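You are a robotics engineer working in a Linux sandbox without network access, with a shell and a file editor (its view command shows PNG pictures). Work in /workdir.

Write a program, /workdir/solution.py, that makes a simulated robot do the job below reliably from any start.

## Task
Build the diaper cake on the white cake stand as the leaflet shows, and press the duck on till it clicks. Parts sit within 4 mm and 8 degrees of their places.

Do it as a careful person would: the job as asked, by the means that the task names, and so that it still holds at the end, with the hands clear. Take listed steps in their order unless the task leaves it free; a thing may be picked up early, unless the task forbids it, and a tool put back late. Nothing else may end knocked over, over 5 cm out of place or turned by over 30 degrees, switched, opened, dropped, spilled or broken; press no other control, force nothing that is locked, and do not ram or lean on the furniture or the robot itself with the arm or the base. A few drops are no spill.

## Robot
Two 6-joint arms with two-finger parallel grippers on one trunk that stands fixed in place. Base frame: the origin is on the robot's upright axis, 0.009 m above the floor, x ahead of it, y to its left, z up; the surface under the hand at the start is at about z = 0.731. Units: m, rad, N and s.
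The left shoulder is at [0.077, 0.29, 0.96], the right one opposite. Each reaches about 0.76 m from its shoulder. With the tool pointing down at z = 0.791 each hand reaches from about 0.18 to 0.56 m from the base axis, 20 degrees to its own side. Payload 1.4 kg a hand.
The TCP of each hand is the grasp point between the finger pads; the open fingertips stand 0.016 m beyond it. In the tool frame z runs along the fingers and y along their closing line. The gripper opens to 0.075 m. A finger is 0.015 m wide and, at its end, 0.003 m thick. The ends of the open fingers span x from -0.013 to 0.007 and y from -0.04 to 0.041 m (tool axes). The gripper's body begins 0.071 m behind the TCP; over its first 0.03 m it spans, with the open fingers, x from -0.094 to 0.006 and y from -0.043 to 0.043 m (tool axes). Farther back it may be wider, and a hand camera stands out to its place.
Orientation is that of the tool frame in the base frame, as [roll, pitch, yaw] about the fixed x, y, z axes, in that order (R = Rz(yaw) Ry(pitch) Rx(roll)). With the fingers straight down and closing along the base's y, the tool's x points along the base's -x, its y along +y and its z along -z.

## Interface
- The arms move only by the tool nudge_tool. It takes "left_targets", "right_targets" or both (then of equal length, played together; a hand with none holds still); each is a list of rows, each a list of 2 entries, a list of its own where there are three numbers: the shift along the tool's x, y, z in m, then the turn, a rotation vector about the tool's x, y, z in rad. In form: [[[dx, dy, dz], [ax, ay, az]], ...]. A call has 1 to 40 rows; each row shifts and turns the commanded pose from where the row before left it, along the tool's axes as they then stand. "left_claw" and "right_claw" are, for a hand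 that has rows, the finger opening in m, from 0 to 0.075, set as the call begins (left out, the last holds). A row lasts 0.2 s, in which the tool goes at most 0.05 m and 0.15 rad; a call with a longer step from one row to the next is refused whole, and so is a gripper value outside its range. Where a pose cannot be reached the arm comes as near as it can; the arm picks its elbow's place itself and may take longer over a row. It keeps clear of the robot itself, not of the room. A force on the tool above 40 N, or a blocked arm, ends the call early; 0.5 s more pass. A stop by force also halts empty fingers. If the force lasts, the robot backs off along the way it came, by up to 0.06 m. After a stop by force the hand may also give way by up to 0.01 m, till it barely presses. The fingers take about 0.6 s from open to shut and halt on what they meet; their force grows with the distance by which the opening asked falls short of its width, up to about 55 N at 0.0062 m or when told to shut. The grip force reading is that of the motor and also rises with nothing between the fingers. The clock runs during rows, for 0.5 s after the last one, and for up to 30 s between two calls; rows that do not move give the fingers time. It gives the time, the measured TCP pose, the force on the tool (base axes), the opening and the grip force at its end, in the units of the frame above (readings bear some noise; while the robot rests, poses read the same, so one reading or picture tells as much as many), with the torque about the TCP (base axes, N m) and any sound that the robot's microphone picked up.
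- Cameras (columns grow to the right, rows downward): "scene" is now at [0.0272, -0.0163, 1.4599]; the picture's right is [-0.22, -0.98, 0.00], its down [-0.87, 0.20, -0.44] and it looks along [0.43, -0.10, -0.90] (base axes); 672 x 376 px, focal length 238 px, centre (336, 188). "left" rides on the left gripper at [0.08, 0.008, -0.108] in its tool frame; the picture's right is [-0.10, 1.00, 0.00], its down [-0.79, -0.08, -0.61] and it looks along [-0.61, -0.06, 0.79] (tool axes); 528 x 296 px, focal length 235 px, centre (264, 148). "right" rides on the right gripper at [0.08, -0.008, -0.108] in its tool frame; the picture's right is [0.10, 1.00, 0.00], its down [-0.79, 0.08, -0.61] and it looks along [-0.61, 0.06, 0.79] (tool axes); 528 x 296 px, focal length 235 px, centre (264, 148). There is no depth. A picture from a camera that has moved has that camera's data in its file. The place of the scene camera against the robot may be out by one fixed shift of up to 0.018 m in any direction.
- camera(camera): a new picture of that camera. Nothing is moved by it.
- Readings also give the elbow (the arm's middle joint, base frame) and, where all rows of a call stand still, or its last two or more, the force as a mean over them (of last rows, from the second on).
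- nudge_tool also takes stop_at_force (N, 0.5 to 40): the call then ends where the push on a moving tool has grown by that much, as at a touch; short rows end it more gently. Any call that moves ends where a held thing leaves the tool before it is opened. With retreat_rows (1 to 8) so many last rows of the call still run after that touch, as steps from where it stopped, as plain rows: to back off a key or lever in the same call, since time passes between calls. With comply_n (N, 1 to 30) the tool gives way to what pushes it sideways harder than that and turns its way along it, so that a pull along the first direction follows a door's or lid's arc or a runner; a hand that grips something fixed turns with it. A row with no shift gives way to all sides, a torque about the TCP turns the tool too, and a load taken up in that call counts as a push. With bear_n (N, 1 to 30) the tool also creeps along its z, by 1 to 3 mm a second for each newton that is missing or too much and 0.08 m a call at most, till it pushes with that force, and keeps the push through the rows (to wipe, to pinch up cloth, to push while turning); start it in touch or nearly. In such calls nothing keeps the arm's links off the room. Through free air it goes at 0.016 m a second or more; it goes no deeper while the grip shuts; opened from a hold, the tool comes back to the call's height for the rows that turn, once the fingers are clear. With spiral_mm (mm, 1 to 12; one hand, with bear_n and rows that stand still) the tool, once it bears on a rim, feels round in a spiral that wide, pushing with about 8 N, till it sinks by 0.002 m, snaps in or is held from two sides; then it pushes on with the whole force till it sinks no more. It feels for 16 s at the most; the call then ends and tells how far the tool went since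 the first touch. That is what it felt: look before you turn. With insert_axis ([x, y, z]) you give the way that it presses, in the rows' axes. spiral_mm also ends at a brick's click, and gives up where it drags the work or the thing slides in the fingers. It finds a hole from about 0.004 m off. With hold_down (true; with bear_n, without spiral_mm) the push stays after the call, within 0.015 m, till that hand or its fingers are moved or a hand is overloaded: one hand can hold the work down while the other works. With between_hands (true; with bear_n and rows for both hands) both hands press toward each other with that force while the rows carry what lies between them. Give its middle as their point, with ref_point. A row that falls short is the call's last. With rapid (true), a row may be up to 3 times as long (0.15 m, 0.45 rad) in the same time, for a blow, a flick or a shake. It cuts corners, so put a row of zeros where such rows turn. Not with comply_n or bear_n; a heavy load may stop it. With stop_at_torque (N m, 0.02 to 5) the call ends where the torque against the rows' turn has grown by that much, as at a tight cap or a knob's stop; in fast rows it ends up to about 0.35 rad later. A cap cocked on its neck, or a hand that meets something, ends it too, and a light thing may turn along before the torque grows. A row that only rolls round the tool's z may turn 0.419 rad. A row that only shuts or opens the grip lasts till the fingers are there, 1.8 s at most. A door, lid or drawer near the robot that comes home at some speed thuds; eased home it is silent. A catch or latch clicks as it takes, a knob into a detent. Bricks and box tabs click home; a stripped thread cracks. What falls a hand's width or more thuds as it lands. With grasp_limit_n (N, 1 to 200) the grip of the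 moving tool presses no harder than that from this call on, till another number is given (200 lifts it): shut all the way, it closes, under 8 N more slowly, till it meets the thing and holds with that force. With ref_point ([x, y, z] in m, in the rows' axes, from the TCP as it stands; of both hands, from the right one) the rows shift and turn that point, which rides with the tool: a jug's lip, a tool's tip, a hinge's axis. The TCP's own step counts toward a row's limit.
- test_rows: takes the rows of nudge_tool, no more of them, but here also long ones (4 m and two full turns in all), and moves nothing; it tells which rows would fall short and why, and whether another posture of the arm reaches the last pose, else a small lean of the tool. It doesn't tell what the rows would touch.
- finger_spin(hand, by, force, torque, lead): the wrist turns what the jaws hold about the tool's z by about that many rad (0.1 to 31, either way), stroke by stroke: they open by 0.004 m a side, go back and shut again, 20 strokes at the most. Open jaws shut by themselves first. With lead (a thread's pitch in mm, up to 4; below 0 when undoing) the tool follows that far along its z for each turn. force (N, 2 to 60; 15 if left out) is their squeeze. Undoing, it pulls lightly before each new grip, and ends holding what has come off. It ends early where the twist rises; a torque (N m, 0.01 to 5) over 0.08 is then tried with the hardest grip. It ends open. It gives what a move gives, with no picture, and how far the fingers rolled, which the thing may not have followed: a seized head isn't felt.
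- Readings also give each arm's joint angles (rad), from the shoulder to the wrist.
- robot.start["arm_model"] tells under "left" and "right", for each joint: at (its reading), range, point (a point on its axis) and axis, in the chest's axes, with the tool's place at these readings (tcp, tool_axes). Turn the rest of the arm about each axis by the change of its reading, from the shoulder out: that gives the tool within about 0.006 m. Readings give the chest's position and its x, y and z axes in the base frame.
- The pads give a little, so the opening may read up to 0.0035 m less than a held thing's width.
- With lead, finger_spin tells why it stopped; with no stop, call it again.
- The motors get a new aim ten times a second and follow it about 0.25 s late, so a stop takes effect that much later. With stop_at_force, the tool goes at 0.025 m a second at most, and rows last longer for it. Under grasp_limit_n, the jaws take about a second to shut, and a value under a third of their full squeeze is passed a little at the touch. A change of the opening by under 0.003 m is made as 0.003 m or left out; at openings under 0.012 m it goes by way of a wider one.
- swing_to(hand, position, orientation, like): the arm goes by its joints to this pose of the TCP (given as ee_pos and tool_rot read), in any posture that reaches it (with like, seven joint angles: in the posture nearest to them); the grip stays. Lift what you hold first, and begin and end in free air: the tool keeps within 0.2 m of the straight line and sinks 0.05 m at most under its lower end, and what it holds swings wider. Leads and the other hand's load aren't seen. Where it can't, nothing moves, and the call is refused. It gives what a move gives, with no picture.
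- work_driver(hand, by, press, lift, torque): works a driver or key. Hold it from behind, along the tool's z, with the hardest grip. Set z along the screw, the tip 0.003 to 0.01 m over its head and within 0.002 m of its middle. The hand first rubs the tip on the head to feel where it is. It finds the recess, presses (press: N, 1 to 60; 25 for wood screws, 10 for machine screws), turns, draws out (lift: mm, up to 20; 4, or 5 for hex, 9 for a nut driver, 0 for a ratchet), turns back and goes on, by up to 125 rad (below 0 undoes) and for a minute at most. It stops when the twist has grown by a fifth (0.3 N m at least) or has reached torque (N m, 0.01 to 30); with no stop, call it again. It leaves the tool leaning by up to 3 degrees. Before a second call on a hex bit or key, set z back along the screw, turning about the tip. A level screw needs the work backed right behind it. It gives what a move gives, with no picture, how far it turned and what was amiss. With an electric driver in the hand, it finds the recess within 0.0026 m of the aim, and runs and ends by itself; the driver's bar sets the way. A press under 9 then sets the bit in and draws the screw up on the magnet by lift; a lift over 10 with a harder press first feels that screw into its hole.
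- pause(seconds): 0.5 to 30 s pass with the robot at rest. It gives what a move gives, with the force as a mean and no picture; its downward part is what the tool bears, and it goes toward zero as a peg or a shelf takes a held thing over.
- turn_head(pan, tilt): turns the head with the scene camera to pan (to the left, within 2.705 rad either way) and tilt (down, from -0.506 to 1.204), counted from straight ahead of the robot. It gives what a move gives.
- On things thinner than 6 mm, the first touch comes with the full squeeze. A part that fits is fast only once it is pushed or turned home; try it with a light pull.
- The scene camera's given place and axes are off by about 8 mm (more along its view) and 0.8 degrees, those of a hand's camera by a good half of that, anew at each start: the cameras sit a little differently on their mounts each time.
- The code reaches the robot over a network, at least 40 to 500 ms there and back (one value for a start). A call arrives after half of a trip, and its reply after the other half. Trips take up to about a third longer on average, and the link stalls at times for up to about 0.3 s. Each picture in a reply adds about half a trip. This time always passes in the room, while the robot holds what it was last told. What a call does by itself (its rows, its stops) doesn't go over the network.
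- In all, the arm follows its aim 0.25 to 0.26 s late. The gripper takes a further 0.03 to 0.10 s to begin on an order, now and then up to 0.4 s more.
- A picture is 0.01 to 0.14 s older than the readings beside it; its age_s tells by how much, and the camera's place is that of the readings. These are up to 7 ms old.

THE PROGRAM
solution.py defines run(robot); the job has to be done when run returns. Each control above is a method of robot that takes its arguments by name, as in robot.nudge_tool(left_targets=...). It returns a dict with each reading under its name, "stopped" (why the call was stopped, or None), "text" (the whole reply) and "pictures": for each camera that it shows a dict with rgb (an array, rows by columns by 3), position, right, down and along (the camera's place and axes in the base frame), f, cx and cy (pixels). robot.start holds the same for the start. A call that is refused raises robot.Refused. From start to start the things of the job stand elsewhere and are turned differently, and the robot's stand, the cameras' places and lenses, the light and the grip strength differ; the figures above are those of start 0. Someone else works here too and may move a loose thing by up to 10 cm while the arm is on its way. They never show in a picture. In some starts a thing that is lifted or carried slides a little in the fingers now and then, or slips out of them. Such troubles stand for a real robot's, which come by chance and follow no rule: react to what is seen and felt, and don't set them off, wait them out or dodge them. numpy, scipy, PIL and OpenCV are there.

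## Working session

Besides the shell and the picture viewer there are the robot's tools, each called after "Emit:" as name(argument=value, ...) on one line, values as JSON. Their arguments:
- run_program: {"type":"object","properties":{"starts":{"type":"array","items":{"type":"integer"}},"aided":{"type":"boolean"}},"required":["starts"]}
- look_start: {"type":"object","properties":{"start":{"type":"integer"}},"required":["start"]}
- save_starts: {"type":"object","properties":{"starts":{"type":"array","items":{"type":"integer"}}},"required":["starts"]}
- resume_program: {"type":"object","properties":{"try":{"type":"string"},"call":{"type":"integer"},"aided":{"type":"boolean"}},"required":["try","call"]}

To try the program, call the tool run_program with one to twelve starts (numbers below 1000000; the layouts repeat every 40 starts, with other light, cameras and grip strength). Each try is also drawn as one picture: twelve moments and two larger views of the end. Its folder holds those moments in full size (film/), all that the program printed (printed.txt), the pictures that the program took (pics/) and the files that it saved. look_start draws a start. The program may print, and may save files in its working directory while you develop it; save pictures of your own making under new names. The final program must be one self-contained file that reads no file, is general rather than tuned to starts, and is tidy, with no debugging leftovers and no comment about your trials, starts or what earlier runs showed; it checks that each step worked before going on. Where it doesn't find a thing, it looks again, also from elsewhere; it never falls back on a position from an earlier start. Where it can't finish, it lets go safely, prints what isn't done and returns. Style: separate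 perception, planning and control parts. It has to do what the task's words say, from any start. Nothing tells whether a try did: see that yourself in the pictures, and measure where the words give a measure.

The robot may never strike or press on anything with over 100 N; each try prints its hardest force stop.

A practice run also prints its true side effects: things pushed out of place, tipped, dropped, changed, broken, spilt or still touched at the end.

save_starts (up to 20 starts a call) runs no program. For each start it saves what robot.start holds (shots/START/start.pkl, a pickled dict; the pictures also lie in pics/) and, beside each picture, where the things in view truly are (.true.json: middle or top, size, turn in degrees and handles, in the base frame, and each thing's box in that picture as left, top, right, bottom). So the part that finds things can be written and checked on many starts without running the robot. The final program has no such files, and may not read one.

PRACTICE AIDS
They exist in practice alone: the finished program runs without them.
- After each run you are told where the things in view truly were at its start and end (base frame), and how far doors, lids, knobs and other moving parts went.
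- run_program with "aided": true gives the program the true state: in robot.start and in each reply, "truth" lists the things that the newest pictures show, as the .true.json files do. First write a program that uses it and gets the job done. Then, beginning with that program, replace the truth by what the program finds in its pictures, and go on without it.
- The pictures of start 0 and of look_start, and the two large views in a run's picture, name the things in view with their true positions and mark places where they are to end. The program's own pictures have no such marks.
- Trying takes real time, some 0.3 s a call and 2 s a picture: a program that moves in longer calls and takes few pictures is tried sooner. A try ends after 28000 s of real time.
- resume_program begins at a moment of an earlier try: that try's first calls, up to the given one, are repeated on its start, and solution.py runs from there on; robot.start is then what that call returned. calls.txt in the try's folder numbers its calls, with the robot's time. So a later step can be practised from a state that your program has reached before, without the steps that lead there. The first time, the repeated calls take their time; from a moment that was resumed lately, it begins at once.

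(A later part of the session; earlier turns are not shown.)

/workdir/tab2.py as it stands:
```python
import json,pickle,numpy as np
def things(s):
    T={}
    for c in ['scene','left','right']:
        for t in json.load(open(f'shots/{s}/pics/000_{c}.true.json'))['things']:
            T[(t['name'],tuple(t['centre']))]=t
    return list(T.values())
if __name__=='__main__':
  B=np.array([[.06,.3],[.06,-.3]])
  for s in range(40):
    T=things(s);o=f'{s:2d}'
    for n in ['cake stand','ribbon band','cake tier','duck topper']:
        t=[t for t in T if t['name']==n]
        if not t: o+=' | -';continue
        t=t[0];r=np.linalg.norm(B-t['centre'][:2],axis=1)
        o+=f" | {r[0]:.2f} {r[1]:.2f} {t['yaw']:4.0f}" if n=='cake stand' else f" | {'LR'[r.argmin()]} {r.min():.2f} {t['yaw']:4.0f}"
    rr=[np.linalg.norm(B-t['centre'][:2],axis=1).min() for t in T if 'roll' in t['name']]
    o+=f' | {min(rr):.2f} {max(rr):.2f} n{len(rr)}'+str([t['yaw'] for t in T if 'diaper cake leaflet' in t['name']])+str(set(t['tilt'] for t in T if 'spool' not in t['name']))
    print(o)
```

View /workdir/v/a.png

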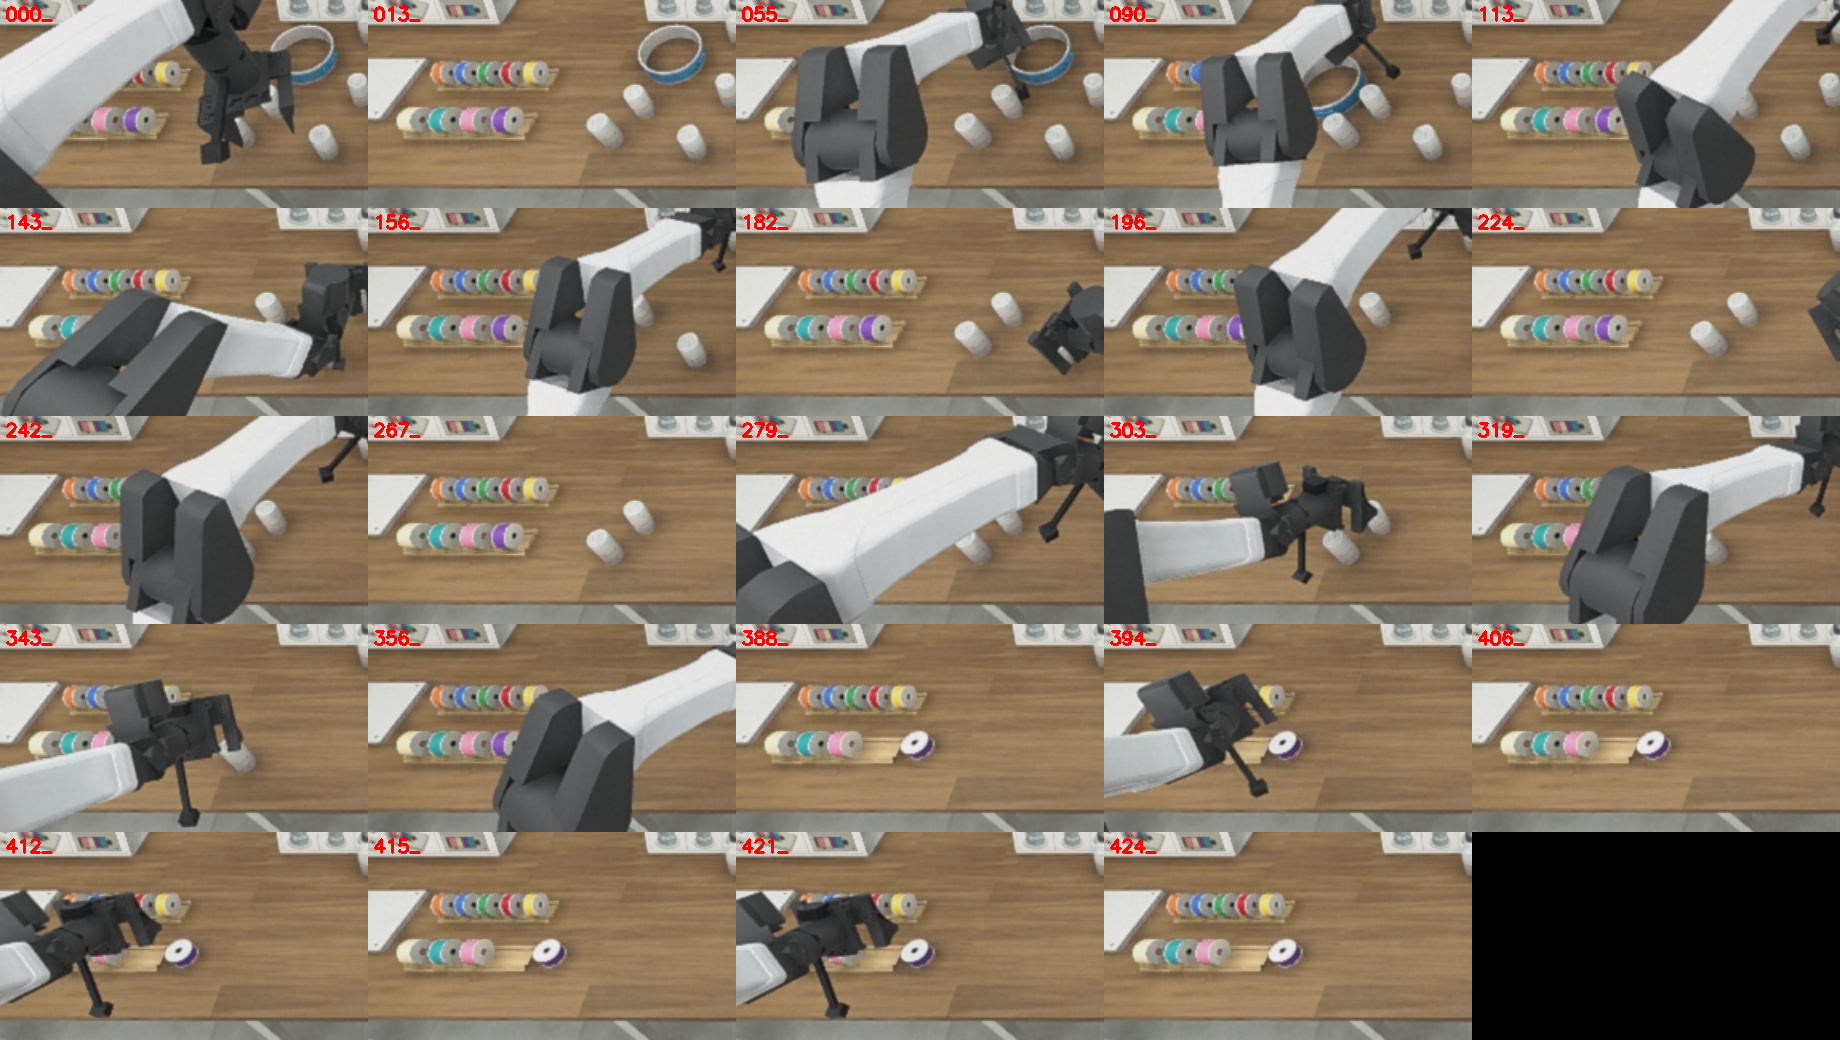

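```bash
cd /workdir && python ov.py 23 2 3 1.2 11 23 25 28 31 33 36 345 && cat src/p1_see.py
```

```text
# ======================================================================================
# Perception: one Kalman filter holds the errors of arms and cameras and the parts' poses.
# Each picture corrects it by how far the parts' outlines lie from where they are expected.
# ======================================================================================

def on_table(spread, yaw=0.0):
    """Uncertainty of a pose that can only slide and turn on its support."""
    return np.array([spread, spread, 0, 0, 0, yaw])


def all_ways(spread, angle):
    return np.repeat([spread, angle], 3)


class Belief:
    """Mean and covariance of all small corrections, in slots of six numbers."""

    def __init__(self):
        self.mean, self.cov = np.zeros(0), np.zeros((0, 0))

    @property
    def state(self):
        return self.mean.copy(), self.cov.copy()

    @state.setter
    def state(self, state):
        self.mean, self.cov = state[0].copy(), state[1].copy()

    def new_slot(self, spread):
        slot = len(self.mean) + np.arange(6)
        self.mean, self.cov = np.pad(self.mean, (0, 6)), np.pad(self.cov, (0, 6))
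        self.loosen([slot], spread)
        return slot

    def loosen(self, slots, spread):
        """Allows for one unknown change that all these slots share."""
        for a in slots:
            for b in slots:
                self.cov[a, b] += np.square(spread)

    def restart(self, slot, spread):
        self.mean[slot] = self.cov[slot] = self.cov[:, slot] = 0
        self.loosen([slot], spread)

    def effect(self, slot, origin, axes=np.eye(3)):
        """The world motion (shift at the world's origin, turn) per unit of each number."""
        motion = np.zeros((6, len(self.mean)))
        motion[:3, slot[:3]] = motion[3:, slot[3:]] = axes
        motion[:3, slot[3:]] = np.cross(origin, axes.T).T
        return motion


class ArmModel:
    """Where an arm truly is, given its readings."""

    def __init__(self, belief, side):
        self.belief, self.side = belief, side
        self.nominal_shoulder = shift(.06, .3 * SIDES[side], .96 - TABLE_HEIGHT)
        self.shoulder_slot = belief.new_slot([.003, .003, .003, .015, .015, 0])
        self.offset_slot = belief.new_slot([.012, .015, .02, .03, .03, .03])
        self.slack_slot = belief.new_slot([.0015, .0007, .0007, .001, .002, .002])
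        self.sag_slot = belief.new_slot([0, .006, .006, .01, .01, .01])
        self.tool_slot = belief.new_slot(all_ways(.002, .01))
        self.joints, self.gap = np.zeros(6), WIDE_OPEN
        self.slack = np.zeros(6)  # from -1 to 1: which way each joint moved last
        self.mount = None  # the hand camera in the tool frame
        self.calibrated = False
        self.setbacks = []  # joint angles at which something went wrong

    @property
    def shoulder(self):
        return displaced(self.nominal_shoulder, self.belief.mean[self.shoulder_slot])

    @property
    def tool_error(self):
        return displaced(np.eye(4), self.belief.mean[self.tool_slot])

    @property
    def tool(self):
        return self.frames(self.joints, self.slack)[6]

    @staticmethod
    def levers(joints):
        """The lever with which the hand's weight turns each joint."""
        frames = link_frames(joints)
        axes = np.stack([frames[..., i, :3, axis] for i, axis in enumerate(JOINT_AXES)], -2)
        arm = carry(frames[..., 6, :, :], np.array([[-.025, 0, -.09]])) - frames[..., :6, :3, 3]
        return axes[..., Y] * arm[..., X] - axes[..., X] * arm[..., Y]

    def joint_errors(self, joints, slack):
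        mean = self.belief.mean
        return mean[self.offset_slot] + mean[self.slack_slot] * slack + mean[self.sag_slot] * self.levers(joints)

    def frames(self, joints, slack=0.0):
        frames = self.shoulder @ link_frames(joints + self.joint_errors(joints, slack))
        frames[..., 6, :, :] = frames[..., 6, :, :] @ self.tool_error
        return frames

    def solve(self, tool, slack=0.0):
        """The readings at which the tool truly has this pose."""
        joints = solve_joints(inverse(self.shoulder) @ tool @ inverse(self.tool_error))
        return joints - self.joint_errors(joints - self.belief.mean[self.offset_slot], slack)

    def nearest(self, tool, point):
        """This pose or, if a joint's limit forbids it, the least tilted one with the point in the same place."""
        joints, low, high = self.solve(tool), JOINT_LOW + .012, JOINT_HIGH - .012
        if (joints >= low).all() and (joints <= high).all():
            return tool

        def misfit(angles):
            pose = self.frames(angles)[6]
            return np.r_[1000 * (pose - tool)[:3] @ np.r_[point, 1], 10 * rotation_vector(inverse(tool) @ pose)]

        return self.frames(least_squares(misfit, joints.clip(low + .001, high - .001), bounds=(low, high)).x)[6]

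    def effect(self):
        frames = self.frames(self.joints, self.slack)
        motion = (self.belief.effect(self.shoulder_slot, frames[0, :3, 3])
                  + self.belief.effect(self.tool_slot, frames[6, :3, 3], frames[6, :3, :3]))
        axes = frames[range(6), :3, JOINT_AXES]
        per_joint = np.c_[np.cross(frames[:6, :3, 3], axes), axes].T
        motion[:, self.offset_slot] = per_joint
        motion[:, self.slack_slot] = per_joint * self.slack
        motion[:, self.sag_slot] = per_joint * self.levers(self.joints)
        return motion

    def pieces(self, joints=None):
        """Hand and links as groups of balls in the world."""
        frames = self.frames(self.joints, self.slack) if joints is None else self.frames(joints)
        groups = [(6, balls) for balls in hand_pieces(self.gap)] + list(LINK_BALLS.items())
        return [np.c_[carry(frames[i], balls[:, :3]), balls[:, 3]] for i, balls in groups]


class Part:
    """A part, with its pose in the world or, while held, in the holder's tool frame."""

    def __init__(self, belief, kind):
        self.belief, self.kind = belief, kind
        self.slot = belief.new_slot(np.zeros(6))
        self.anchor = self.pivot = self.holder = None
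        self.seat = None  # its place in the cake, while it is there
        self.lost_at = None  # the seat at which it went missing
        self.oriented = kind not in RINGS  # a ring's yaw is known only once its bow is seen
        self.inspected = False  # whether a ring's bow has been looked for since it was set down
        self.placings = 0

    def lose(self):
        self.lost_at = self.seat or self.lost_at
        self.anchor = self.holder = self.seat = None
        self.oriented, self.inspected = self.kind not in RINGS, False

    def put(self, pose, spread=0.0, holder=None):
        self.anchor, self.holder = pose if holder is None else inverse(holder.tool) @ pose, holder
        self.pivot = shift(*pose[:3] @ [0, 0, self.kind.height / 2, 1]) if holder is None else np.eye(4)
        self.belief.restart(self.slot, spread)

    def loosen(self, spread):
        self.belief.loosen([self.slot], spread)

    @property
    def local(self):
        return displaced(self.pivot, self.belief.mean[self.slot]) @ inverse(self.pivot) @ self.anchor

    @property
    def pose(self):
        return self.local if self.holder is None else self.holder.tool @ self.local

    @property
    def middle(self):
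        return self.pose[:3] @ [0, 0, self.kind.height / 2, 1]

    @property
    def doubt(self):
        """How it can have moved unnoticed: between the pads, or on its support."""
        if self.holder:
            return np.array([.006, .0005, .006, .02, .15, .02]) if self.kind is not DUCK else all_ways(.004, .15)
        if self.seat:
            return on_table(.0007 if self.kind in PEGGED else .004, .15 * (self.kind is DUCK))
        return on_table(.012, .15 * (self.pose[Z, Z] < .9 or self.kind is DUCK))

    def effect(self):
        if self.holder is None:
            return self.belief.effect(self.slot, self.middle)
        tool = self.holder.tool
        return self.holder.effect() + self.belief.effect(self.slot, tool[:3, 3], tool[:3, :3])


def soft_step(value):
    return 0.5 + 0.5 * np.tanh(value / 2)


def sample(image, pixels):
    pixels = pixels.astype(np.float32)
    return cv2.remap(image, pixels[..., 0], pixels[..., 1], cv2.INTER_LINEAR, borderMode=cv2.BORDER_REPLICATE)


def classify(rgb, balance):
    """How much each pixel looks like wood, white, blue, yellow and orange. A picture that shows much
    of the table, the warmest large surface, renews its camera's colour balance."""
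    red, green, blue = cv2.split(cv2.GaussianBlur(rgb, (0, 0), .7))
    warmth, tint = (red - blue) / (red + blue + 10), (green - red) / (green + red + 10)
    hue = (warmth - tint) * (abs(warmth + 2 * tint - .04) < .11) * (red > 70)
    table = (hue > .06) & (abs(hue - (.32 - balance @ [1, -1] if balance.any() else np.percentile(hue, 94))) < .11)
    if table.mean() > .1:
        balance[:] = .225 - np.median(warmth[table]), -.095 - np.median(tint[table])
    warmth, tint = warmth + balance[0], tint + balance[1]
    warm = soft_step((warmth - tint - .18) / .025)
    cold = soft_step((tint - warmth - .2) / .03) * soft_step((blue - 55) / 6)
    yellow = warm * soft_step((warmth + 2 * tint - .17) / .015)
    orange = (warm - yellow) * soft_step((-.2 - tint) / .012)
    white = (1 - warm) * (1 - cold) * soft_step((green - 70) / 8)
    return np.dstack([warm - yellow - orange, white, cold, yellow, orange]).astype(np.float32)


class View:
    """A picture, its camera and how much each pixel looks like each of the parts' colours."""

    def __init__(self, picture, name, balance, room=None):
        self.name, self.rgb, self.room = name, picture['rgb'].astype(np.float32), room
        self.size = np.array(self.rgb.shape[1::-1])
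        self.focal, self.centre = picture['f'], np.array([picture['cx'] - .5, picture['cy'] - .5])
        axes = Rotation.from_matrix(np.transpose([picture['right'], picture['down'], picture['along']]))
        self.pose = self.told_pose = shift(z=-TABLE_HEIGHT) @ make_pose(picture['position'], axes)
        self.colours = classify(self.rgb, balance)
        self.hidden = np.zeros(self.rgb.shape[:2], np.uint8)
        self.support = {}  # by part: how many edges were expected, and the share that was there

    @property
    def eye(self):
        return self.pose[:3, 3]

    def depth(self, points):
        return (points - self.eye) @ self.pose[:3, Z]

    def project(self, points):
        local = (points - self.eye) @ self.pose[:3, :3]
        return self.focal * local[..., :2] / np.maximum(local[..., 2:], 1e-3) + self.centre

    def rays(self, pixels):
        return np.c_[(pixels - self.centre) / self.focal, np.ones(len(pixels))] @ self.pose[:3, :3].T

    def index(self, pixels):
        whole = np.clip(np.rint(pixels), 0, self.size - 1).astype(int)
        return whole[..., 1], whole[..., 0]

    def shows(self, pixels):
        return self.hidden[self.index(pixels)] == 0

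    def hide(self, pieces):
        """Marks the border, and what the convex groups of balls cover, as not to be used."""
        self.hidden[:] = 1
        self.hidden[4:-4, 4:-4] = 0
        for balls in pieces:
            balls = balls[self.depth(balls[:, :3]) > balls[:, 3] + .01]
            if len(balls):
                sight = balls[:, :3] - self.eye
                across = np.cross(sight[:, None], circle(1, 0, round_angles(12)) @ self.pose[:3, :3].T)
                rims = balls[:, None, :3] + across * (balls[:, 3:] / length(across))[..., None]
                pixels = np.clip(self.project(rims.reshape(-1, 3)), -9000, 9000).astype(np.int32)
                cv2.fillConvexPoly(self.hidden, cv2.convexHull(pixels), 1)
        self.hidden = cv2.dilate(self.hidden, np.ones((5, 5), np.uint8))


def cast_rays(eye, rays, shapes):
    """Depth and colour of the first of the shapes (kind, pose) that each ray meets."""
    depth, colours = np.full(len(rays), 9.0), np.full(len(rays), WOOD)
    unit = rays / length(rays)[:, None]

    def meet(chosen, entry, met, colour):
        met = met & (entry > 0) & (entry < depth[chosen])
        depth[chosen[met]], colours[chosen[met]] = entry[met], colour

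    for kind, pose in shapes:
        middle = pose[:3, 3] + pose[:3, Z] * kind.height / 2 - eye
        chosen = np.flatnonzero(middle @ middle - (unit @ middle) ** 2 < (kind.size + .002) ** 2)
        start, way = (eye - pose[:3, 3]) @ pose[:3, :3], rays[chosen] @ pose[:3, :3] + 1e-12
        flat = way[:, X] ** 2 + way[:, Y] ** 2
        closest = -(way[:, :2] @ start[:2]) / flat
        miss = start[:2] @ start[:2] - closest ** 2 * flat
        for inner, outer, bottom, top, colour in kind.tubes:
            bore, half = np.sqrt(np.maximum(np.square([[inner], [outer]]) - miss, 0) / flat)
            ends = (np.array([[bottom], [top]]) - start[Z]) / way[:, Z]
            entry = np.maximum(closest - half, ends.min(0))
            entry = np.where(abs(entry - closest) < bore, closest + bore, entry)
            meet(chosen, entry, entry < np.minimum(closest + half, ends.max(0)), colour)
        for frame, half, colour in kind.eggs:
            origin, along = (start - frame[:3, 3]) @ frame[:3, :3] / half, way @ frame[:3, :3] / half
            a, b = np.sum(along ** 2, 1), along @ origin
            root = b * b - a * (origin @ origin - 1)
            meet(chosen, (-b - np.sqrt(abs(root))) / a, root > 0, colour)
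    return depth, colours


def outline(kind, eye, spacing):
    """Points and tangents, in the part's frame, of its rims and of its contours from the eye."""
    points, tangents = [], []
    for inner, outer, bottom, top, _ in kind.tubes:
        if np.hypot(outer - inner, top - bottom) < 1.6 * spacing:
            continue
        for radius, z in grid([inner, outer] if inner else [outer], [bottom, top]):
            angles = round_angles(int(2 * np.pi * radius / spacing) + 6)
            points.append(circle(radius, z, angles))
            tangents.append(circle(1, 0, angles + np.pi / 2))
        if length(eye[:2]) > outer:
            heights = np.linspace(bottom, top, int((top - bottom) / spacing) + 3)[1:-1]
            for sign in (1, -1):
                points.append(circle(outer, heights, heading(eye) + sign * np.arccos(outer / length(eye[:2]))))
                tangents.append(np.tile([0, 0, 1.], (len(heights), 1)))
    for frame, half, _ in kind.eggs:
        toward = (eye - frame[:3, 3]) @ frame[:3, :3] / half
        far = max(length(toward), 1.01)
        plane = np.linalg.svd(toward[None])[2][[1, 2, 0]]
        angles = round_angles(int(2 * np.pi * half.max() / spacing) + 6)
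        points.append(carry(frame, (circle(np.sqrt(1 - far ** -2), 0, angles) @ plane + toward / far ** 2) * half))
        tangents.append((circle(1, 0, angles + np.pi / 2) @ plane * half / half.max()) @ frame[:3, :3].T)
    return np.vstack(points), np.vstack(tangents)


class Edges:
    """The edges that a view should show of the shapes, and where it does show them."""

    def __init__(self, view, shapes):
        points, tangents, owner = [], [], []
        for i, (kind, pose) in enumerate(shapes):
            eye = (view.eye - pose[:3, 3]) @ pose[:3, :3]
            spacing = np.clip(3 * length(eye - [0, 0, kind.height / 2]) / view.focal, .002, .006)
            local, along = outline(kind, eye, spacing)
            points.append(carry(pose, local))
            tangents.append(along @ pose[:3, :3].T)
            owner.append(np.full(len(local), i))
        points, tangents, owner = np.vstack(points), np.vstack(tangents), np.concatenate(owner)
        pixels, depth = view.project(points), view.depth(points)
        along = view.project(points + 1e-4 * tangents) - pixels
        normals = along[:, ::-1] * [1, -1] / (length(along)[:, None] + 1e-12)
        keep = np.flatnonzero((depth > .03) & view.shows(pixels))
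        beside = pixels[keep, None] + np.array([[-1.8], [-.08], [.08], [1.8]]) * normals[keep, None]
        rays = view.rays(beside.reshape(-1, 2))
        met, colours = cast_rays(view.eye, rays, shapes)
        colours[(colours == WOOD) & ~view.room.shows_table(view.eye, rays)] = WHITE
        met, colours = met.reshape(-1, 4), colours.reshape(-1, 4)
        clean = (colours[:, 0] == colours[:, 1]) & (colours[:, 2] == colours[:, 3]) & (colours != VAGUE).all(1)
        met, colours = met[:, 1:3], colours[:, 1:3]
        clean &= (abs(met.min(1) - depth[keep]) < .005) & ((colours[:, 0] != colours[:, 1]) | (np.ptp(met, axis=1) > .015))
        keep, colours = keep[clean], np.where(colours == TAN, WOOD, colours)[clean]
        self.view, self.owner, self.points, self.depth = view, owner[keep], points[keep], depth[keep]
        self.pixels, self.normals, self.colours = pixels[keep], normals[keep], colours
        self.front = met[clean].argmin(1)
        self.bold = colours[:, 0] != colours[:, 1]
        # Seen aslant, a rounded rim lies inside the sharp one.
        facing = self.gradient()[:, :3] / length(self.gradient()[:, :3])[:, None]
        slant = np.arcsin(abs(np.sum(facing * np.array([pose[:3, Z] for _, pose in shapes])[self.owner], 1)).clip(0, 1))
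        inset = np.array([kind.rounding for kind, _ in shapes])[self.owner] * (np.sin(slant) + np.cos(slant) - 1)
        self.points += facing * (inset * (2 * self.front - 1) * (np.ptp(met[clean], axis=1) > .015))[:, None]
        self.pixels = view.project(self.points)

    def across(self, image, offsets):
        return sample(image, self.pixels[:, None] + offsets[..., None] * self.normals[:, None])

    def find(self, reach):
        """How far along its normal each edge is seen, in pixels, and whether it is seen at all."""
        rows, widest = np.arange(len(self.pixels)), np.ceil(np.max(reach))
        offsets = np.arange(-widest - 2.5, widest + 2.6, .5)

        def sides(profile, lags):
            return [sum(profile[:, 5 + sign * k:len(offsets) - 5 + sign * k] for k in lags) / len(lags)
                    for sign in (-1, 1)]

        before, after = sides(self.across(self.view.colours, offsets), (2, 3, 4, 5))
        first, second = self.colours.T
        change = ((before - after)[rows, :, first] + (after - before)[rows, :, second]) / 2
        own = np.where(self.front[:, None] == 0, before[rows, :, first], after[rows, :, second])
        step = length(np.subtract(*sides(self.across(self.view.rgb, offsets), (1, 2, 3))))
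        score = change + .5 * own * step / (step + 30) * np.where(self.bold, .4, 1)[:, None]
        relative = offsets[5:-5] / np.reshape(reach, (-1, 1))
        best = np.where(abs(relative) <= 1, score * (1 - .3 * relative ** 2), -1).argmax(1)
        found, fine = offsets[5:-5][best], np.arange(-3, 3.1, .25)
        between = (fine[1:] + fine[:-1]) / 2
        for _ in range(2):
            profile = self.across(self.view.rgb, found[:, None] + fine)
            contrast = profile[:, -9:-4].mean(1) - profile[:, 4:9].mean(1)
            slope = np.maximum(np.einsum('nkc,nc->nk', np.diff(profile, axis=1), contrast), 0)
            weight = slope ** 2 * np.exp(-(between / 2) ** 4)
            found = found + weight @ between / (weight.sum(1) + 1e-9)
        return found, score[rows, best] > np.where(self.bold, .25, .19)

    def filled(self):
        """Whether the part's own colour is seen just inside each edge."""
        rows = np.arange(len(self.pixels))
        inside = self.across(self.view.colours, 3 * (2.0 * self.front[:, None] - 1))[:, 0]
        return inside[rows, self.colours[rows, self.front]] > .5

    def gradient(self):
        """Pixels that each edge moves along its normal per unit of world motion of its part."""
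        view = self.view
        slant = np.sum(self.normals * (self.pixels - view.centre), 1) / view.focal
        pull = (view.focal / self.depth)[:, None] * np.c_[self.normals, -slant] @ view.pose[:3, :3].T
        return np.c_[pull, np.cross(self.points, pull)]


def fit_outlines(belief, view, camera, parts, limit):
    """Corrects the belief by one view. camera() gives the camera's pose and its effect matrix.
    Returns, for each part, how many of its edges were expected and the share that was there."""
    prior, spread = belief.mean.copy(), belief.cov
    roughness = np.array([part.kind.roughness for part in parts])
    for narrowing in (1, .7, .45, .25, .12, .05, 0):
        view.pose, camera_effect = camera()
        edges = Edges(view, [(part.kind, part.pose) for part in parts])
        if len(edges.owner) < 5:
            belief.mean = prior
            return {part: (0, 0.0) for part in parts}
        gradient, slopes = edges.gradient(), np.zeros((len(edges.owner), len(prior)))
        for i in np.unique(edges.owner):
            slopes[edges.owner == i] = gradient[edges.owner == i] @ (parts[i].effect() - camera_effect)
        noise = np.hypot(.3, roughness[edges.owner] * view.focal / edges.depth)
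        doubt = narrowing * np.minimum(3 * np.sqrt(abs(np.sum(slopes @ spread * slopes, 1))), limit)
        offsets, seen = edges.find(np.maximum(doubt, 1.5 + 1.5 * noise))
        crowd = 1 + np.bincount(edges.owner, seen)[edges.owner] / 25
        trust = seen * np.where(edges.bold, 1, .5 / (1 + (doubt / 4) ** 2)) / (crowd * (noise ** 2 + (doubt / 8) ** 2))
        before, left = belief.mean, offsets
        for softness in (2, 1.4, 1, 1):
            weight = trust / (1 + (left / (softness * np.maximum(2 * noise, .4 * doubt))) ** 2) ** 2
            weighted = slopes.T * weight
            cov = np.linalg.solve(np.eye(len(prior)) + spread @ (weighted @ slopes), spread)
            belief.mean = prior + cov @ (weighted @ (offsets + slopes @ (before - prior)))
            left = offsets - slopes @ (belief.mean - before)
        if doubt.max() < 2.5:
            break
    belief.cov, view.pose = (cov + cov.T) / 2, camera()[0]
    there = seen & (abs(left) < .6 + 2 * noise)
    blended = ~there & edges.filled() & (edges.colours.max(1) == WHITE)  # the backdrop may be pale, too
    worth = edges.bold * np.where(blended, .3, 1)
    expected, matched = (np.bincount(edges.owner, counts, len(parts)) for counts in (worth, worth * there))
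    return {part: (int(n), hits / max(n, 1)) for part, n, hits in zip(parts, expected, matched)}


def borne_out(support, parts):
    """How many edges of these parts were expected, and the share of them that was there."""
    edges, shares = np.reshape([support.get(part, (0, 0)) for part in parts], (-1, 2)).T
    return edges.sum(), edges @ shares / max(edges.sum(), 1)


def presence(view, shape, shapes):
    """The share of the shape that is in sight, its whole area in pixels, and the shares of what is
    in sight that have its colours and that are bare wood."""
    kind, pose = shape
    middle = pose[:3] @ [0, 0, kind.height / 2, 1]
    if view.depth(middle) < .05:
        return 0.0, 0.0, 0.0, 0.0
    steps, step = np.linspace(*np.array([-1.3, 1.3]) * kind.size * view.focal / view.depth(middle), 41, retstep=True)
    pixels = view.project(middle) + grid(steps, steps)
    depth, colours = cast_rays(view.eye, view.rays(pixels), [shape])
    coloured = np.isin(colours, (WHITE, BLUE, YELLOW))
    in_sight = coloured & view.shows(pixels) & (depth <= cast_rays(view.eye, view.rays(pixels), shapes)[0])
    if not in_sight.any():
        return 0.0, 0.0, 0.0, 0.0
    row, column = view.index(pixels[in_sight])
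    return (in_sight.sum() / coloured.sum(), coloured.sum() * step ** 2,
            view.colours[row, column, colours[in_sight]].mean(), view.colours[row, column, WOOD].mean())


BOW_TURNS = round_angles(360)


def bow_evidence(view, shape, shapes):
    """For each turn of a ring, how well the view shows its bow: from the side as blue that stands
    out from the ribbon, from the front as a relief on it."""
    kind, pose = shape
    width, height = view.size
    depth, colours = (a.reshape(width, height).T
                      for a in cast_rays(view.eye, view.rays(grid(range(width), range(height))), shapes))
    half_width, proud, middle, half_height = BOW_SIZES[kind]
    bows = pose @ turn(Z, BOW_TURNS + BOW) @ shift(kind.tubes[-1][1], 0, middle)

    out, along, up = grid(np.linspace(-.0004, proud, 5), np.linspace(-1, 1, 61), np.linspace(-1, 1, 15)).T
    points = carry(bows, np.c_[out, half_width * along, up * (.004 + (half_height - .004) * abs(along))])
    row, column = view.index(view.project(points))
    pixels = np.sort(np.where(view.depth(points) < depth[row, column], row * width + column, 0))
    gain = (3 * view.colours[..., BLUE] - 1).clip(-1, 1) * (view.hidden == 0) * ~ndimage.binary_dilation(colours == BLUE)
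    standing_out = np.sum(gain.ravel()[pixels[:, 1:]] * (np.diff(pixels) > 0), 1)

    wing = [[.004, .002], [half_width + .001, .0095], [half_width + .001, -.0095], [.004, -.002], [.004, .002]]
    corners = np.c_[np.full(10, proud + .0005), np.vstack([wing, np.multiply(wing, [-1, 1])])]
    points = carry(bows, np.vstack([np.linspace(a, b, 10, endpoint=False) for a, b in zip(corners, corners[1:])]))
    steps = np.diff(view.project(points), axis=1)
    pixels = view.project(points[:, 1:]) - steps / 2
    ribbon = ndimage.binary_erosion((colours == BLUE) & (view.hidden == 0), iterations=2)
    slopes = np.dstack(np.gradient(np.log(cv2.GaussianBlur(view.rgb.sum(2), (0, 0), .7) + 30)))
    grain = np.median(np.r_[length(slopes[ribbon]), .01]) + .001
    rise = abs(np.sum(sample(slopes, pixels) * steps * [1, -1], -1)) / (grain * length(steps) + 1e-9)
    in_sight = ribbon[view.index(pixels)] & (view.depth(points[:, 1:]) < depth[view.index(pixels)])
    frontal = np.interp(abs(heading(carry(inverse(bows), view.eye[None])[:, 0])), [45 * DEG, 65 * DEG], [1, 0])
    relief = frontal * np.sum((6 * np.tanh(rise / 6) - 1.8) * length(steps) * in_sight, 1)
    return ndimage.gaussian_filter1d(np.maximum(standing_out + relief, -15), 1.2, mode='wrap')


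def best_motion(view, shapes, motions):
    """The number of the rigid motion of the shapes that best lays their outlines on the picture."""
    edges = Edges(view, shapes)
    pixels, normals, (first, second) = edges.pixels[edges.bold], edges.normals[edges.bold], edges.colours[edges.bold].T
    rays = view.rays(np.r_[pixels - 3 * normals, pixels + 3 * normals])
    points = view.eye + rays * np.tile(edges.depth[edges.bold], 2)[:, None]
    right, wrong = np.r_[first, second], np.r_[second, first]
    scores = []
    for motion in motions:
        row, column = view.index(view.project(carry(motion, points)))
        scores.append(np.sum((view.colours[row, column, right] - view.colours[row, column, wrong])
                             * (view.hidden[row, column] == 0)))
    return np.argmax(scores)


def rough_turn(view, shapes):
    """The turn of the camera that best lays the outlines on the picture."""
    turns = grid(np.arange(-.15, .151, .015), np.arange(-.15, .151, .015), np.arange(-.1, .11, .05)) @ view.pose[:3, :3].T
    return turns[best_motion(view, shapes, (view.pose @ inverse(displaced(view.pose, [0, 0, 0, *each])) for each in turns))]


FINGER_CONTOUR = np.array([[6.5, 23.3, -55.3], [7.5, 19.5, -46], [7.2, 6.2, -14], [7.1, 1.6, 13],
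                           [4.5, .2, 16], [-9, 0, 13.4], [-57.3, 2.3, -43.8]]) / 1000


def finger_contour(gap):
    """Points and tangents of the fingers' contour as the hand's own camera sees it."""
    points, tangents = [], []
    for sign in (1, -1):
        corners = (FINGER_CONTOUR + [0, gap / 2, 0]) * [1, sign, 1]
        for start, end, count in zip(corners, corners[1:], (6, 14, 6, 1, 3, 10)[:6 if gap > .03 else 4]):
            points.append(start + (.05 + .9 * (np.arange(count)[:, None] + .5) / count) * (end - start))
            tangents.append(np.tile(sign * (end - start), (count, 1)))
    return np.vstack(points), np.vstack(tangents)


def fit_mount(told, shots):
    """The hand camera's true pose in the tool frame, from (view, finger gap) pairs."""
    scale, step = all_ways(.0035, .005), np.zeros(6)
    contours = [finger_contour(gap) for _, gap in shots]

    def project(view, points, at):
        view.pose = displaced(told, at * scale)
        return view.project(points)

    for reach in (24, 14, 8, 5, 3):
        matches = []
        for (view, _), (points, tangents) in zip(shots, contours):
            pixels = project(view, points, step)
            along = project(view, points + 1e-3 * tangents, step) - pixels
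            normals = along[:, ::-1] * [-1, 1] / length(along)[:, None]
            offsets = np.arange(-reach - 2, reach + 2.1, .25)
            grey = sample(view.rgb.mean(2), pixels[:, None] + offsets[:, None] * normals[:, None])
            rise = np.maximum(grey[:, 12:-4] - grey[:, 4:-12], 0) * soft_step((85 - grey[:, :-16]) / 10)
            weight = rise ** 2 * (abs(np.arange(rise.shape[1]) - rise.argmax(1)[:, None]) < 8)
            found = pixels + normals * (weight @ offsets[8:-8] / (weight.sum(1) + 1e-9))[:, None]
            matches.append((view, points, found, normals * (rise.max(1) > 15)[:, None]))

        def misfit(at):
            return np.concatenate([np.sum((project(v, p, at) - f) * n, 1) / .4 for v, p, f, n in matches] + [at])

        step = least_squares(misfit, step, loss='soft_l1', f_scale=max(1, reach / 3)).x
    return displaced(told, step * scale)
```

View /workdir/v/a.png

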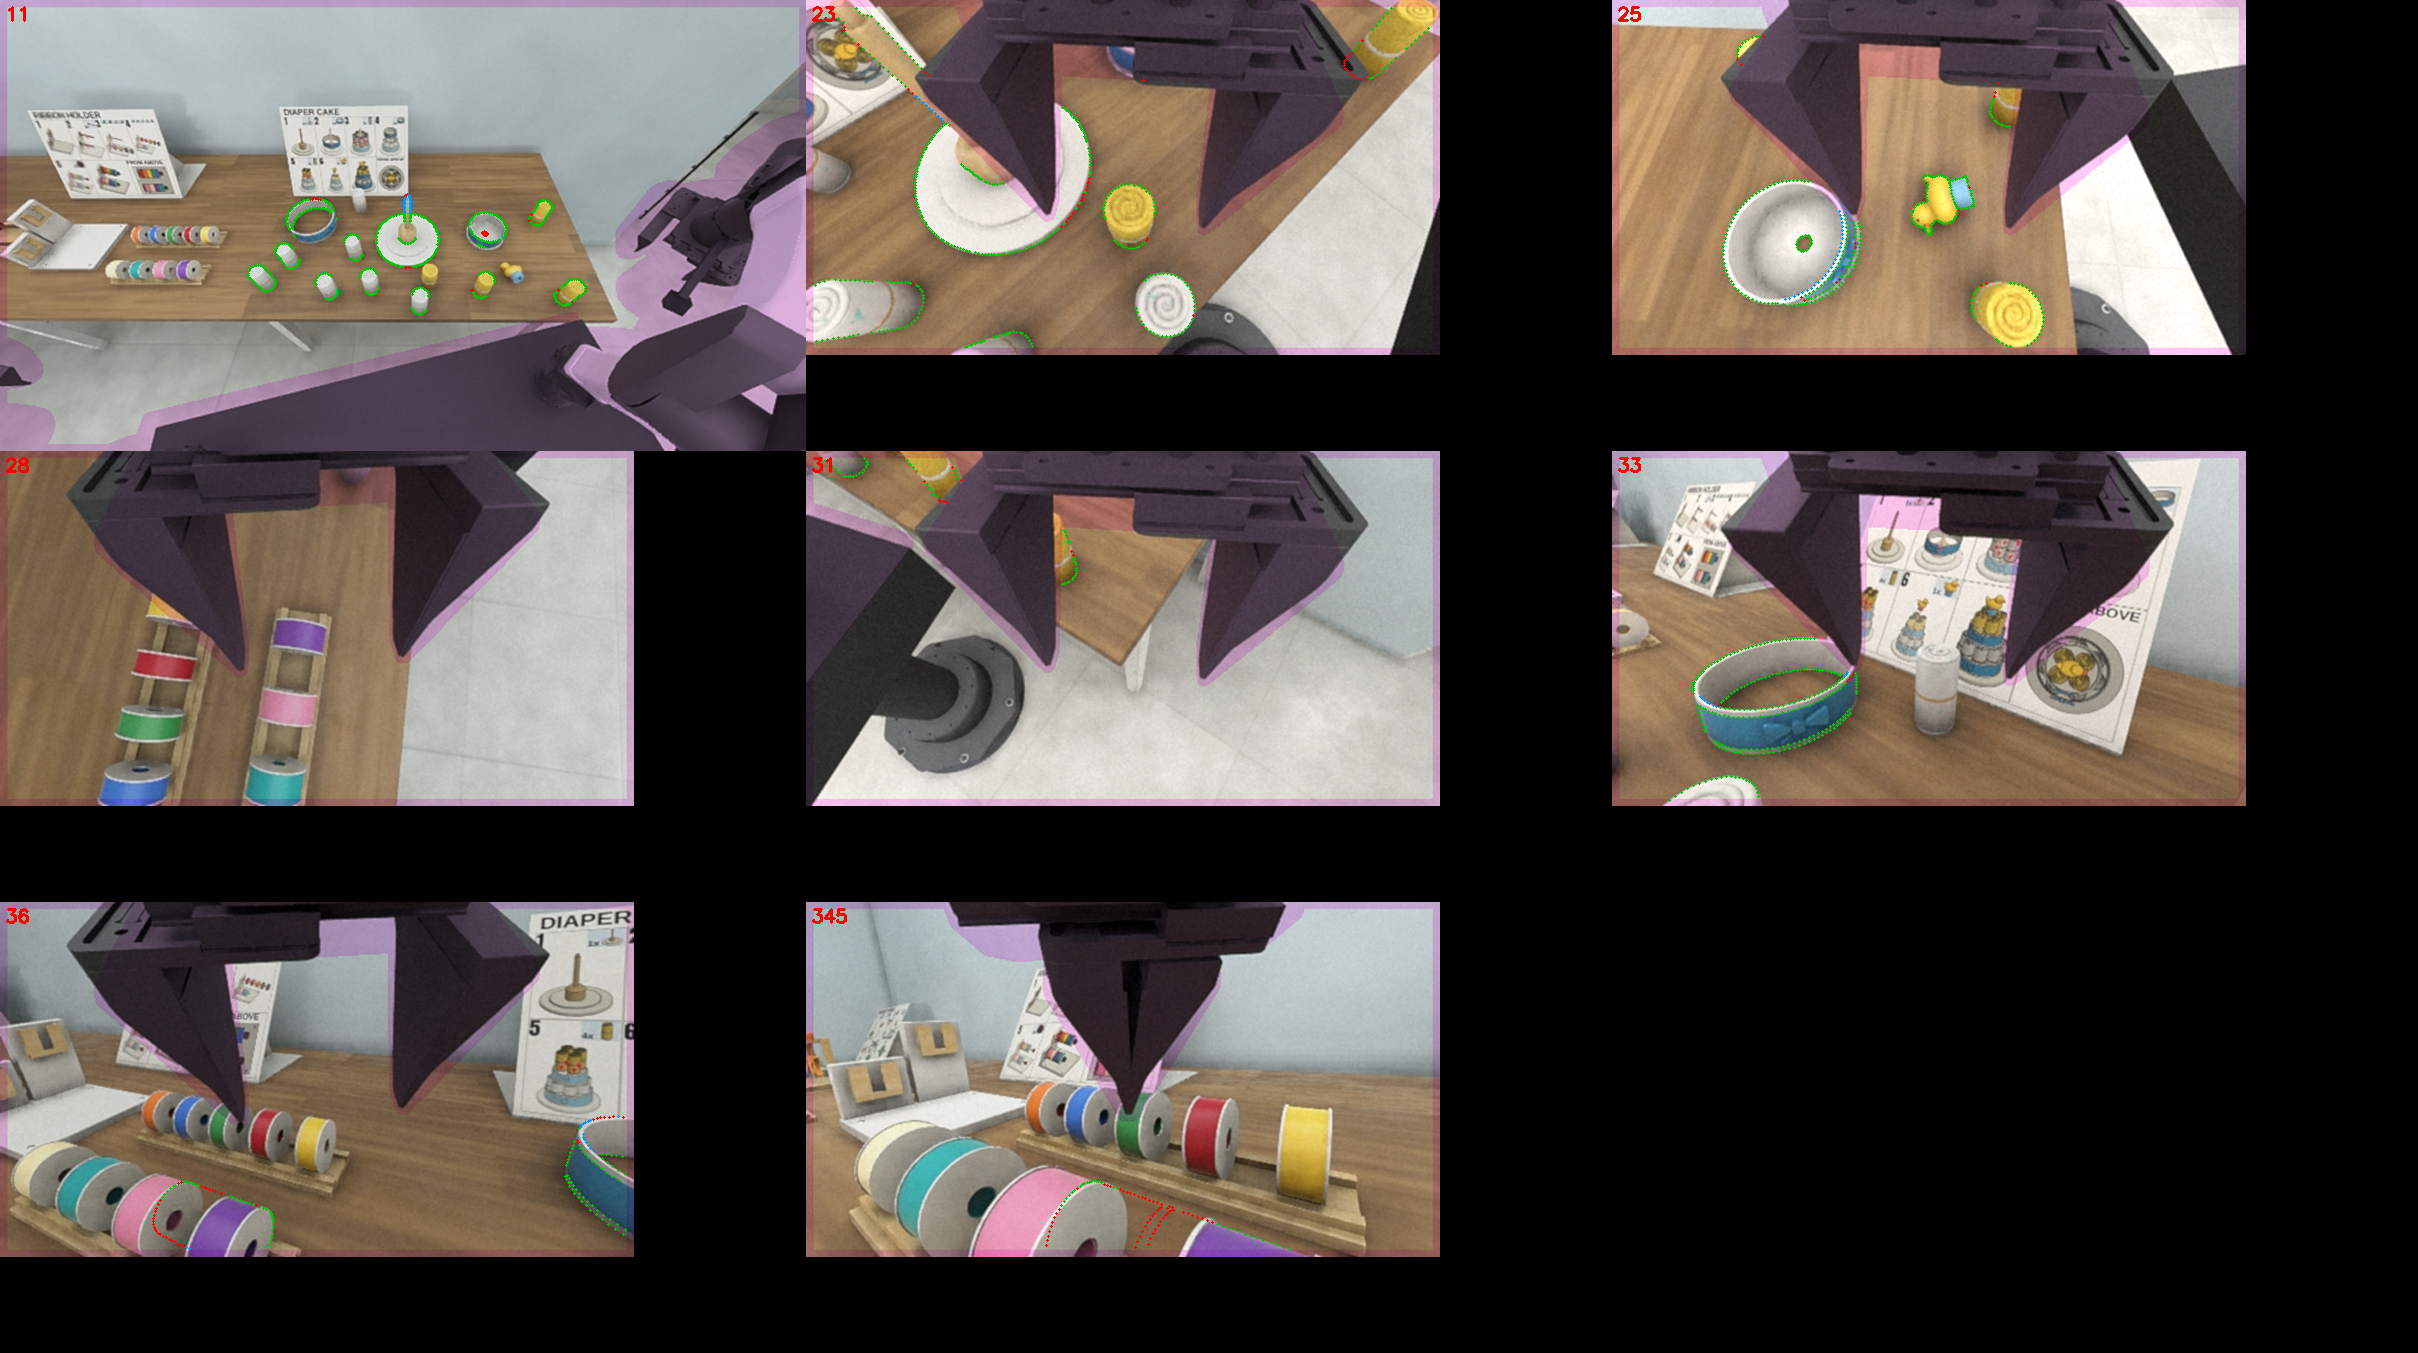

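```bash
cd /workdir && ls t_det*.py && cat mock.py && cat $(ls t_det*.py | tail -1) && cat tools.py && ls runs | sed 's/_start/ /' | awk '{a[$1]=a[$1]" "$2} END{for(k in a) print k":"a[k]}' | sort | tail -12
```

```text
t_det.py
t_det2.py
from tools import *
from tab2 import things
class Still:
    Refused=KeyError
    def __init__(s,n): s.start=pickle.load(open(f'shots/{n}/start.pkl','rb'))
    def camera(s,camera): return s.start
def mock(n):
    w=World(Still(n));v=w.picture('scene');w.room=v.room=Room(v)
    for t in things(n):
        if t['name'] in KN:
            k=KN[t['name']];p=[q for q in w.missing if q.kind is k][0];p.put(shift(*t['centre'][:2])@turn(Z,t['yaw']*DEG)@(DUCK_LYING if k is DUCK else np.eye(4)),on_table(.003))
    w.fit(v,8);w.room.map_clutter(w.shapes())
    for h,a in w.arms.items(): a.joints=park_joints(h)
    return w
def restored(run,n,i):
    from ov import load
    get,L,log=load(run,n);v,sh,T=get(i);w=mock(n)
    for p in w.parts: p.lose()
    for k,P in sh: [q for q in w.missing if q.kind is k][0].put(P)
    if v.name=='scene': w.room=Room(v);w.room.map_clutter(w.shapes())
    return w,v
def state(run,n,i):
    class U(pickle.Unpickler):
        def persistent_load(s,k): return None if k=='robot' else KN.get(k) or globals()[k]
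    return U(open(f'/workdir/runs/{run:03d}_start{n}/state{i}.pkl','rb')).load()
from ov import *
from mock import Still
for d in sorted(glob.glob('runs/01[345]_*')):
    run,s=int(d[5:8]),int(d.split('start')[1]);get,L,log=load(run,s);n=0
    v0=get(min(L))[0];v0.told_pose=v0.pose
    w=World(Still(s));w.room=Room(v0);t0=time.time();h=w.search(v0);print(run,s,[p.kind.name for p in w.missing],np.round(h,2).tolist(),round(time.time()-t0))
    for i in L:
        if L[i][0]=='scene' or n>2: continue
        v,sh,T=get(i);D=[x for x in sh if x[0] is DUCK]
        if not D or D[0][1][2,3]>.035 or presence(v,D[0],sh)[0]<.9 or length(v.eye-D[0][1][:3,3])>.45: continue
        n+=1;v.told_pose=v.pose;v.name='x';w=World(Still(s));w.room=Room(v0);w.belief.cov*=.01
        for k,P in sh:
            if k is not DUCK: [q for q in w.missing if q.kind is k][0].put(P,on_table(.002))
        sh_=[];b=w.bears_out;w.bears_out=lambda *a:(sh_.append(round(b(*a),2)),sh_[-1])[1]
        t0=time.time();w.search(v);t=[t for t in T if t['name']==DUCK.name]
        print('   ',i,f'dist {length(v.eye-D[0][1][:3,3]):.2f}',np.array(sh_),[f"e {length(p.middle-(D[0][1]@[0,0,.033,1])[:3]):.3f} zy {p.pose[2,1]:.1f} yaw {heading(p.pose[:3,0])/DEG:.0f}/{t and t[0]['yaw']}" for p in w.of(DUCK)],round(time.time()-t0))
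from core import *
import pickle,time,sys,mont
np.set_printoptions(precision=2,suppress=True,linewidth=200)
def draw(v,shapes,k=2,flip=None):
    im=v.rgb[...,::-1].copy();im[v.hidden>0]*=[1,.8,1]
    im=cv2.resize(im.astype(np.uint8),None,fx=k,fy=k,interpolation=cv2.INTER_CUBIC);E=Edges(v,shapes)
    if len(E.owner):
      t,ok=E.find(np.full(len(E.owner),2.5))
      for u,g,b in zip(E.pixels,ok&(abs(t)<1.3),E.bold): cv2.circle(im,tuple(np.round((u+.5)*k-.5).astype(int)),1,((0,200,0) if b else (255,150,0)) if g else (0,0,255),-1)
    return im if v.name=='scene' else im[::-1,::-1].copy()
def truth_of(log,T=None):
    T={} if T is None else T
    for n,kw,o in log:
        for t in o.get('truth') or []: T[t['name'],tuple(t['centre'])]=t
    return list(T.values())
def compare(w,T):
    A=[];B=[]
    for p in w.parts:
        c=np.array([t['centre'][:2] for t in T if t['name']==p.kind.name]);A.append(p.middle[:2]);B.append(c[length(c-A[-1]).argmin()])
    A,B=np.array(A)@[1,1j],np.array(B)@[1,1j];k=np.array([p.kind is not DUCK for p in w.parts])&(abs(A-B)<.06)
    a,b=A-A[k].mean(),B-B[k].mean();r=np.vdot(a[k],b[k])/np.vdot(a[k],a[k]);return abs(a*r-b)*1e3,abs(r)
class Replay:
    def __init__(s,f): s.start,s.log=pickle.load(open(f,'rb'))
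    def camera(s,camera): return s.cur
def replay_cal(s,run='010'):
    R=Replay(f'runs/{run}_start{s}/log.pkl');w=World(R);T=truth_of(R.log);shots={h:[] for h in SIDES};V=[]
    for n,kw,o in R.log:
        if n=='nudge_tool':
            w.read(o);h='left' if 'left_targets' in kw else 'right';w.arms[h].slack=o['slack'];continue
        R.cur=o;c=kw['camera']
        if c=='scene': w.survey();V.append(w.room.view)
        elif not w.parts:
            shots[c].append((View(o['pictures'][c]),w.arms[c].gap))
            if len(shots[c])==2: w.arms[c].mount=fit_mount(w.arms[c].mount,shots[c])
        else: V.append(w.look(c)[0])
    return w,V,T
KN={k.name:k for k in KINDS}
def closeups(s,run='012'):
    R=Replay(f'runs/{run}_start{s}/log.pkl');out,P=pickle.load(open(f'runs/{run}_start{s}/out.pkl','rb'));V=[]
    for i,pose,hid in out:
        c=R.log[i][1]['camera'];v=View(R.log[i][2]['pictures'][c],c);v.pose=pose;v.hidden=hid;V.append(v)
    return V,[(KN[n],p) for n,p in P],truth_of(R.log)
def crop(v,c,r,n,im=None,k=1):
    u=(v.project(np.array(c))+.5)*k-.5;r=r*v.focal/v.depth(np.array(c))*k;im=v.rgb[...,::-1] if im is None else im[::-1,::-1]
    return cv2.warpAffine(im.astype(np.float32),np.array([[-2*r/n,0,u[0]+r],[0,-2*r/n,u[1]+r]]),(n,n),flags=cv2.INTER_CUBIC|cv2.WARP_INVERSE_MAP).clip(0,255).astype(np.uint8)
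012: 12 33 35
013: 32 33
014: 31 32 33 38
015: 0 1 2 3 4 5
016: 0 1 2 3 4 5
017: 0 2 5 7
018: 7
019: 1 16 2 21 24 25 4 5
020: 1 10 11 16 21 22 25 27 3 34 4 6
021: 11 12 13 14 15 16 28 30 34 6 8 9
022: 17 18 19 20 23 26 29 30 31 32 33 35
023: 0 2 20 24 29 33 36 37 38 39 5 7
```

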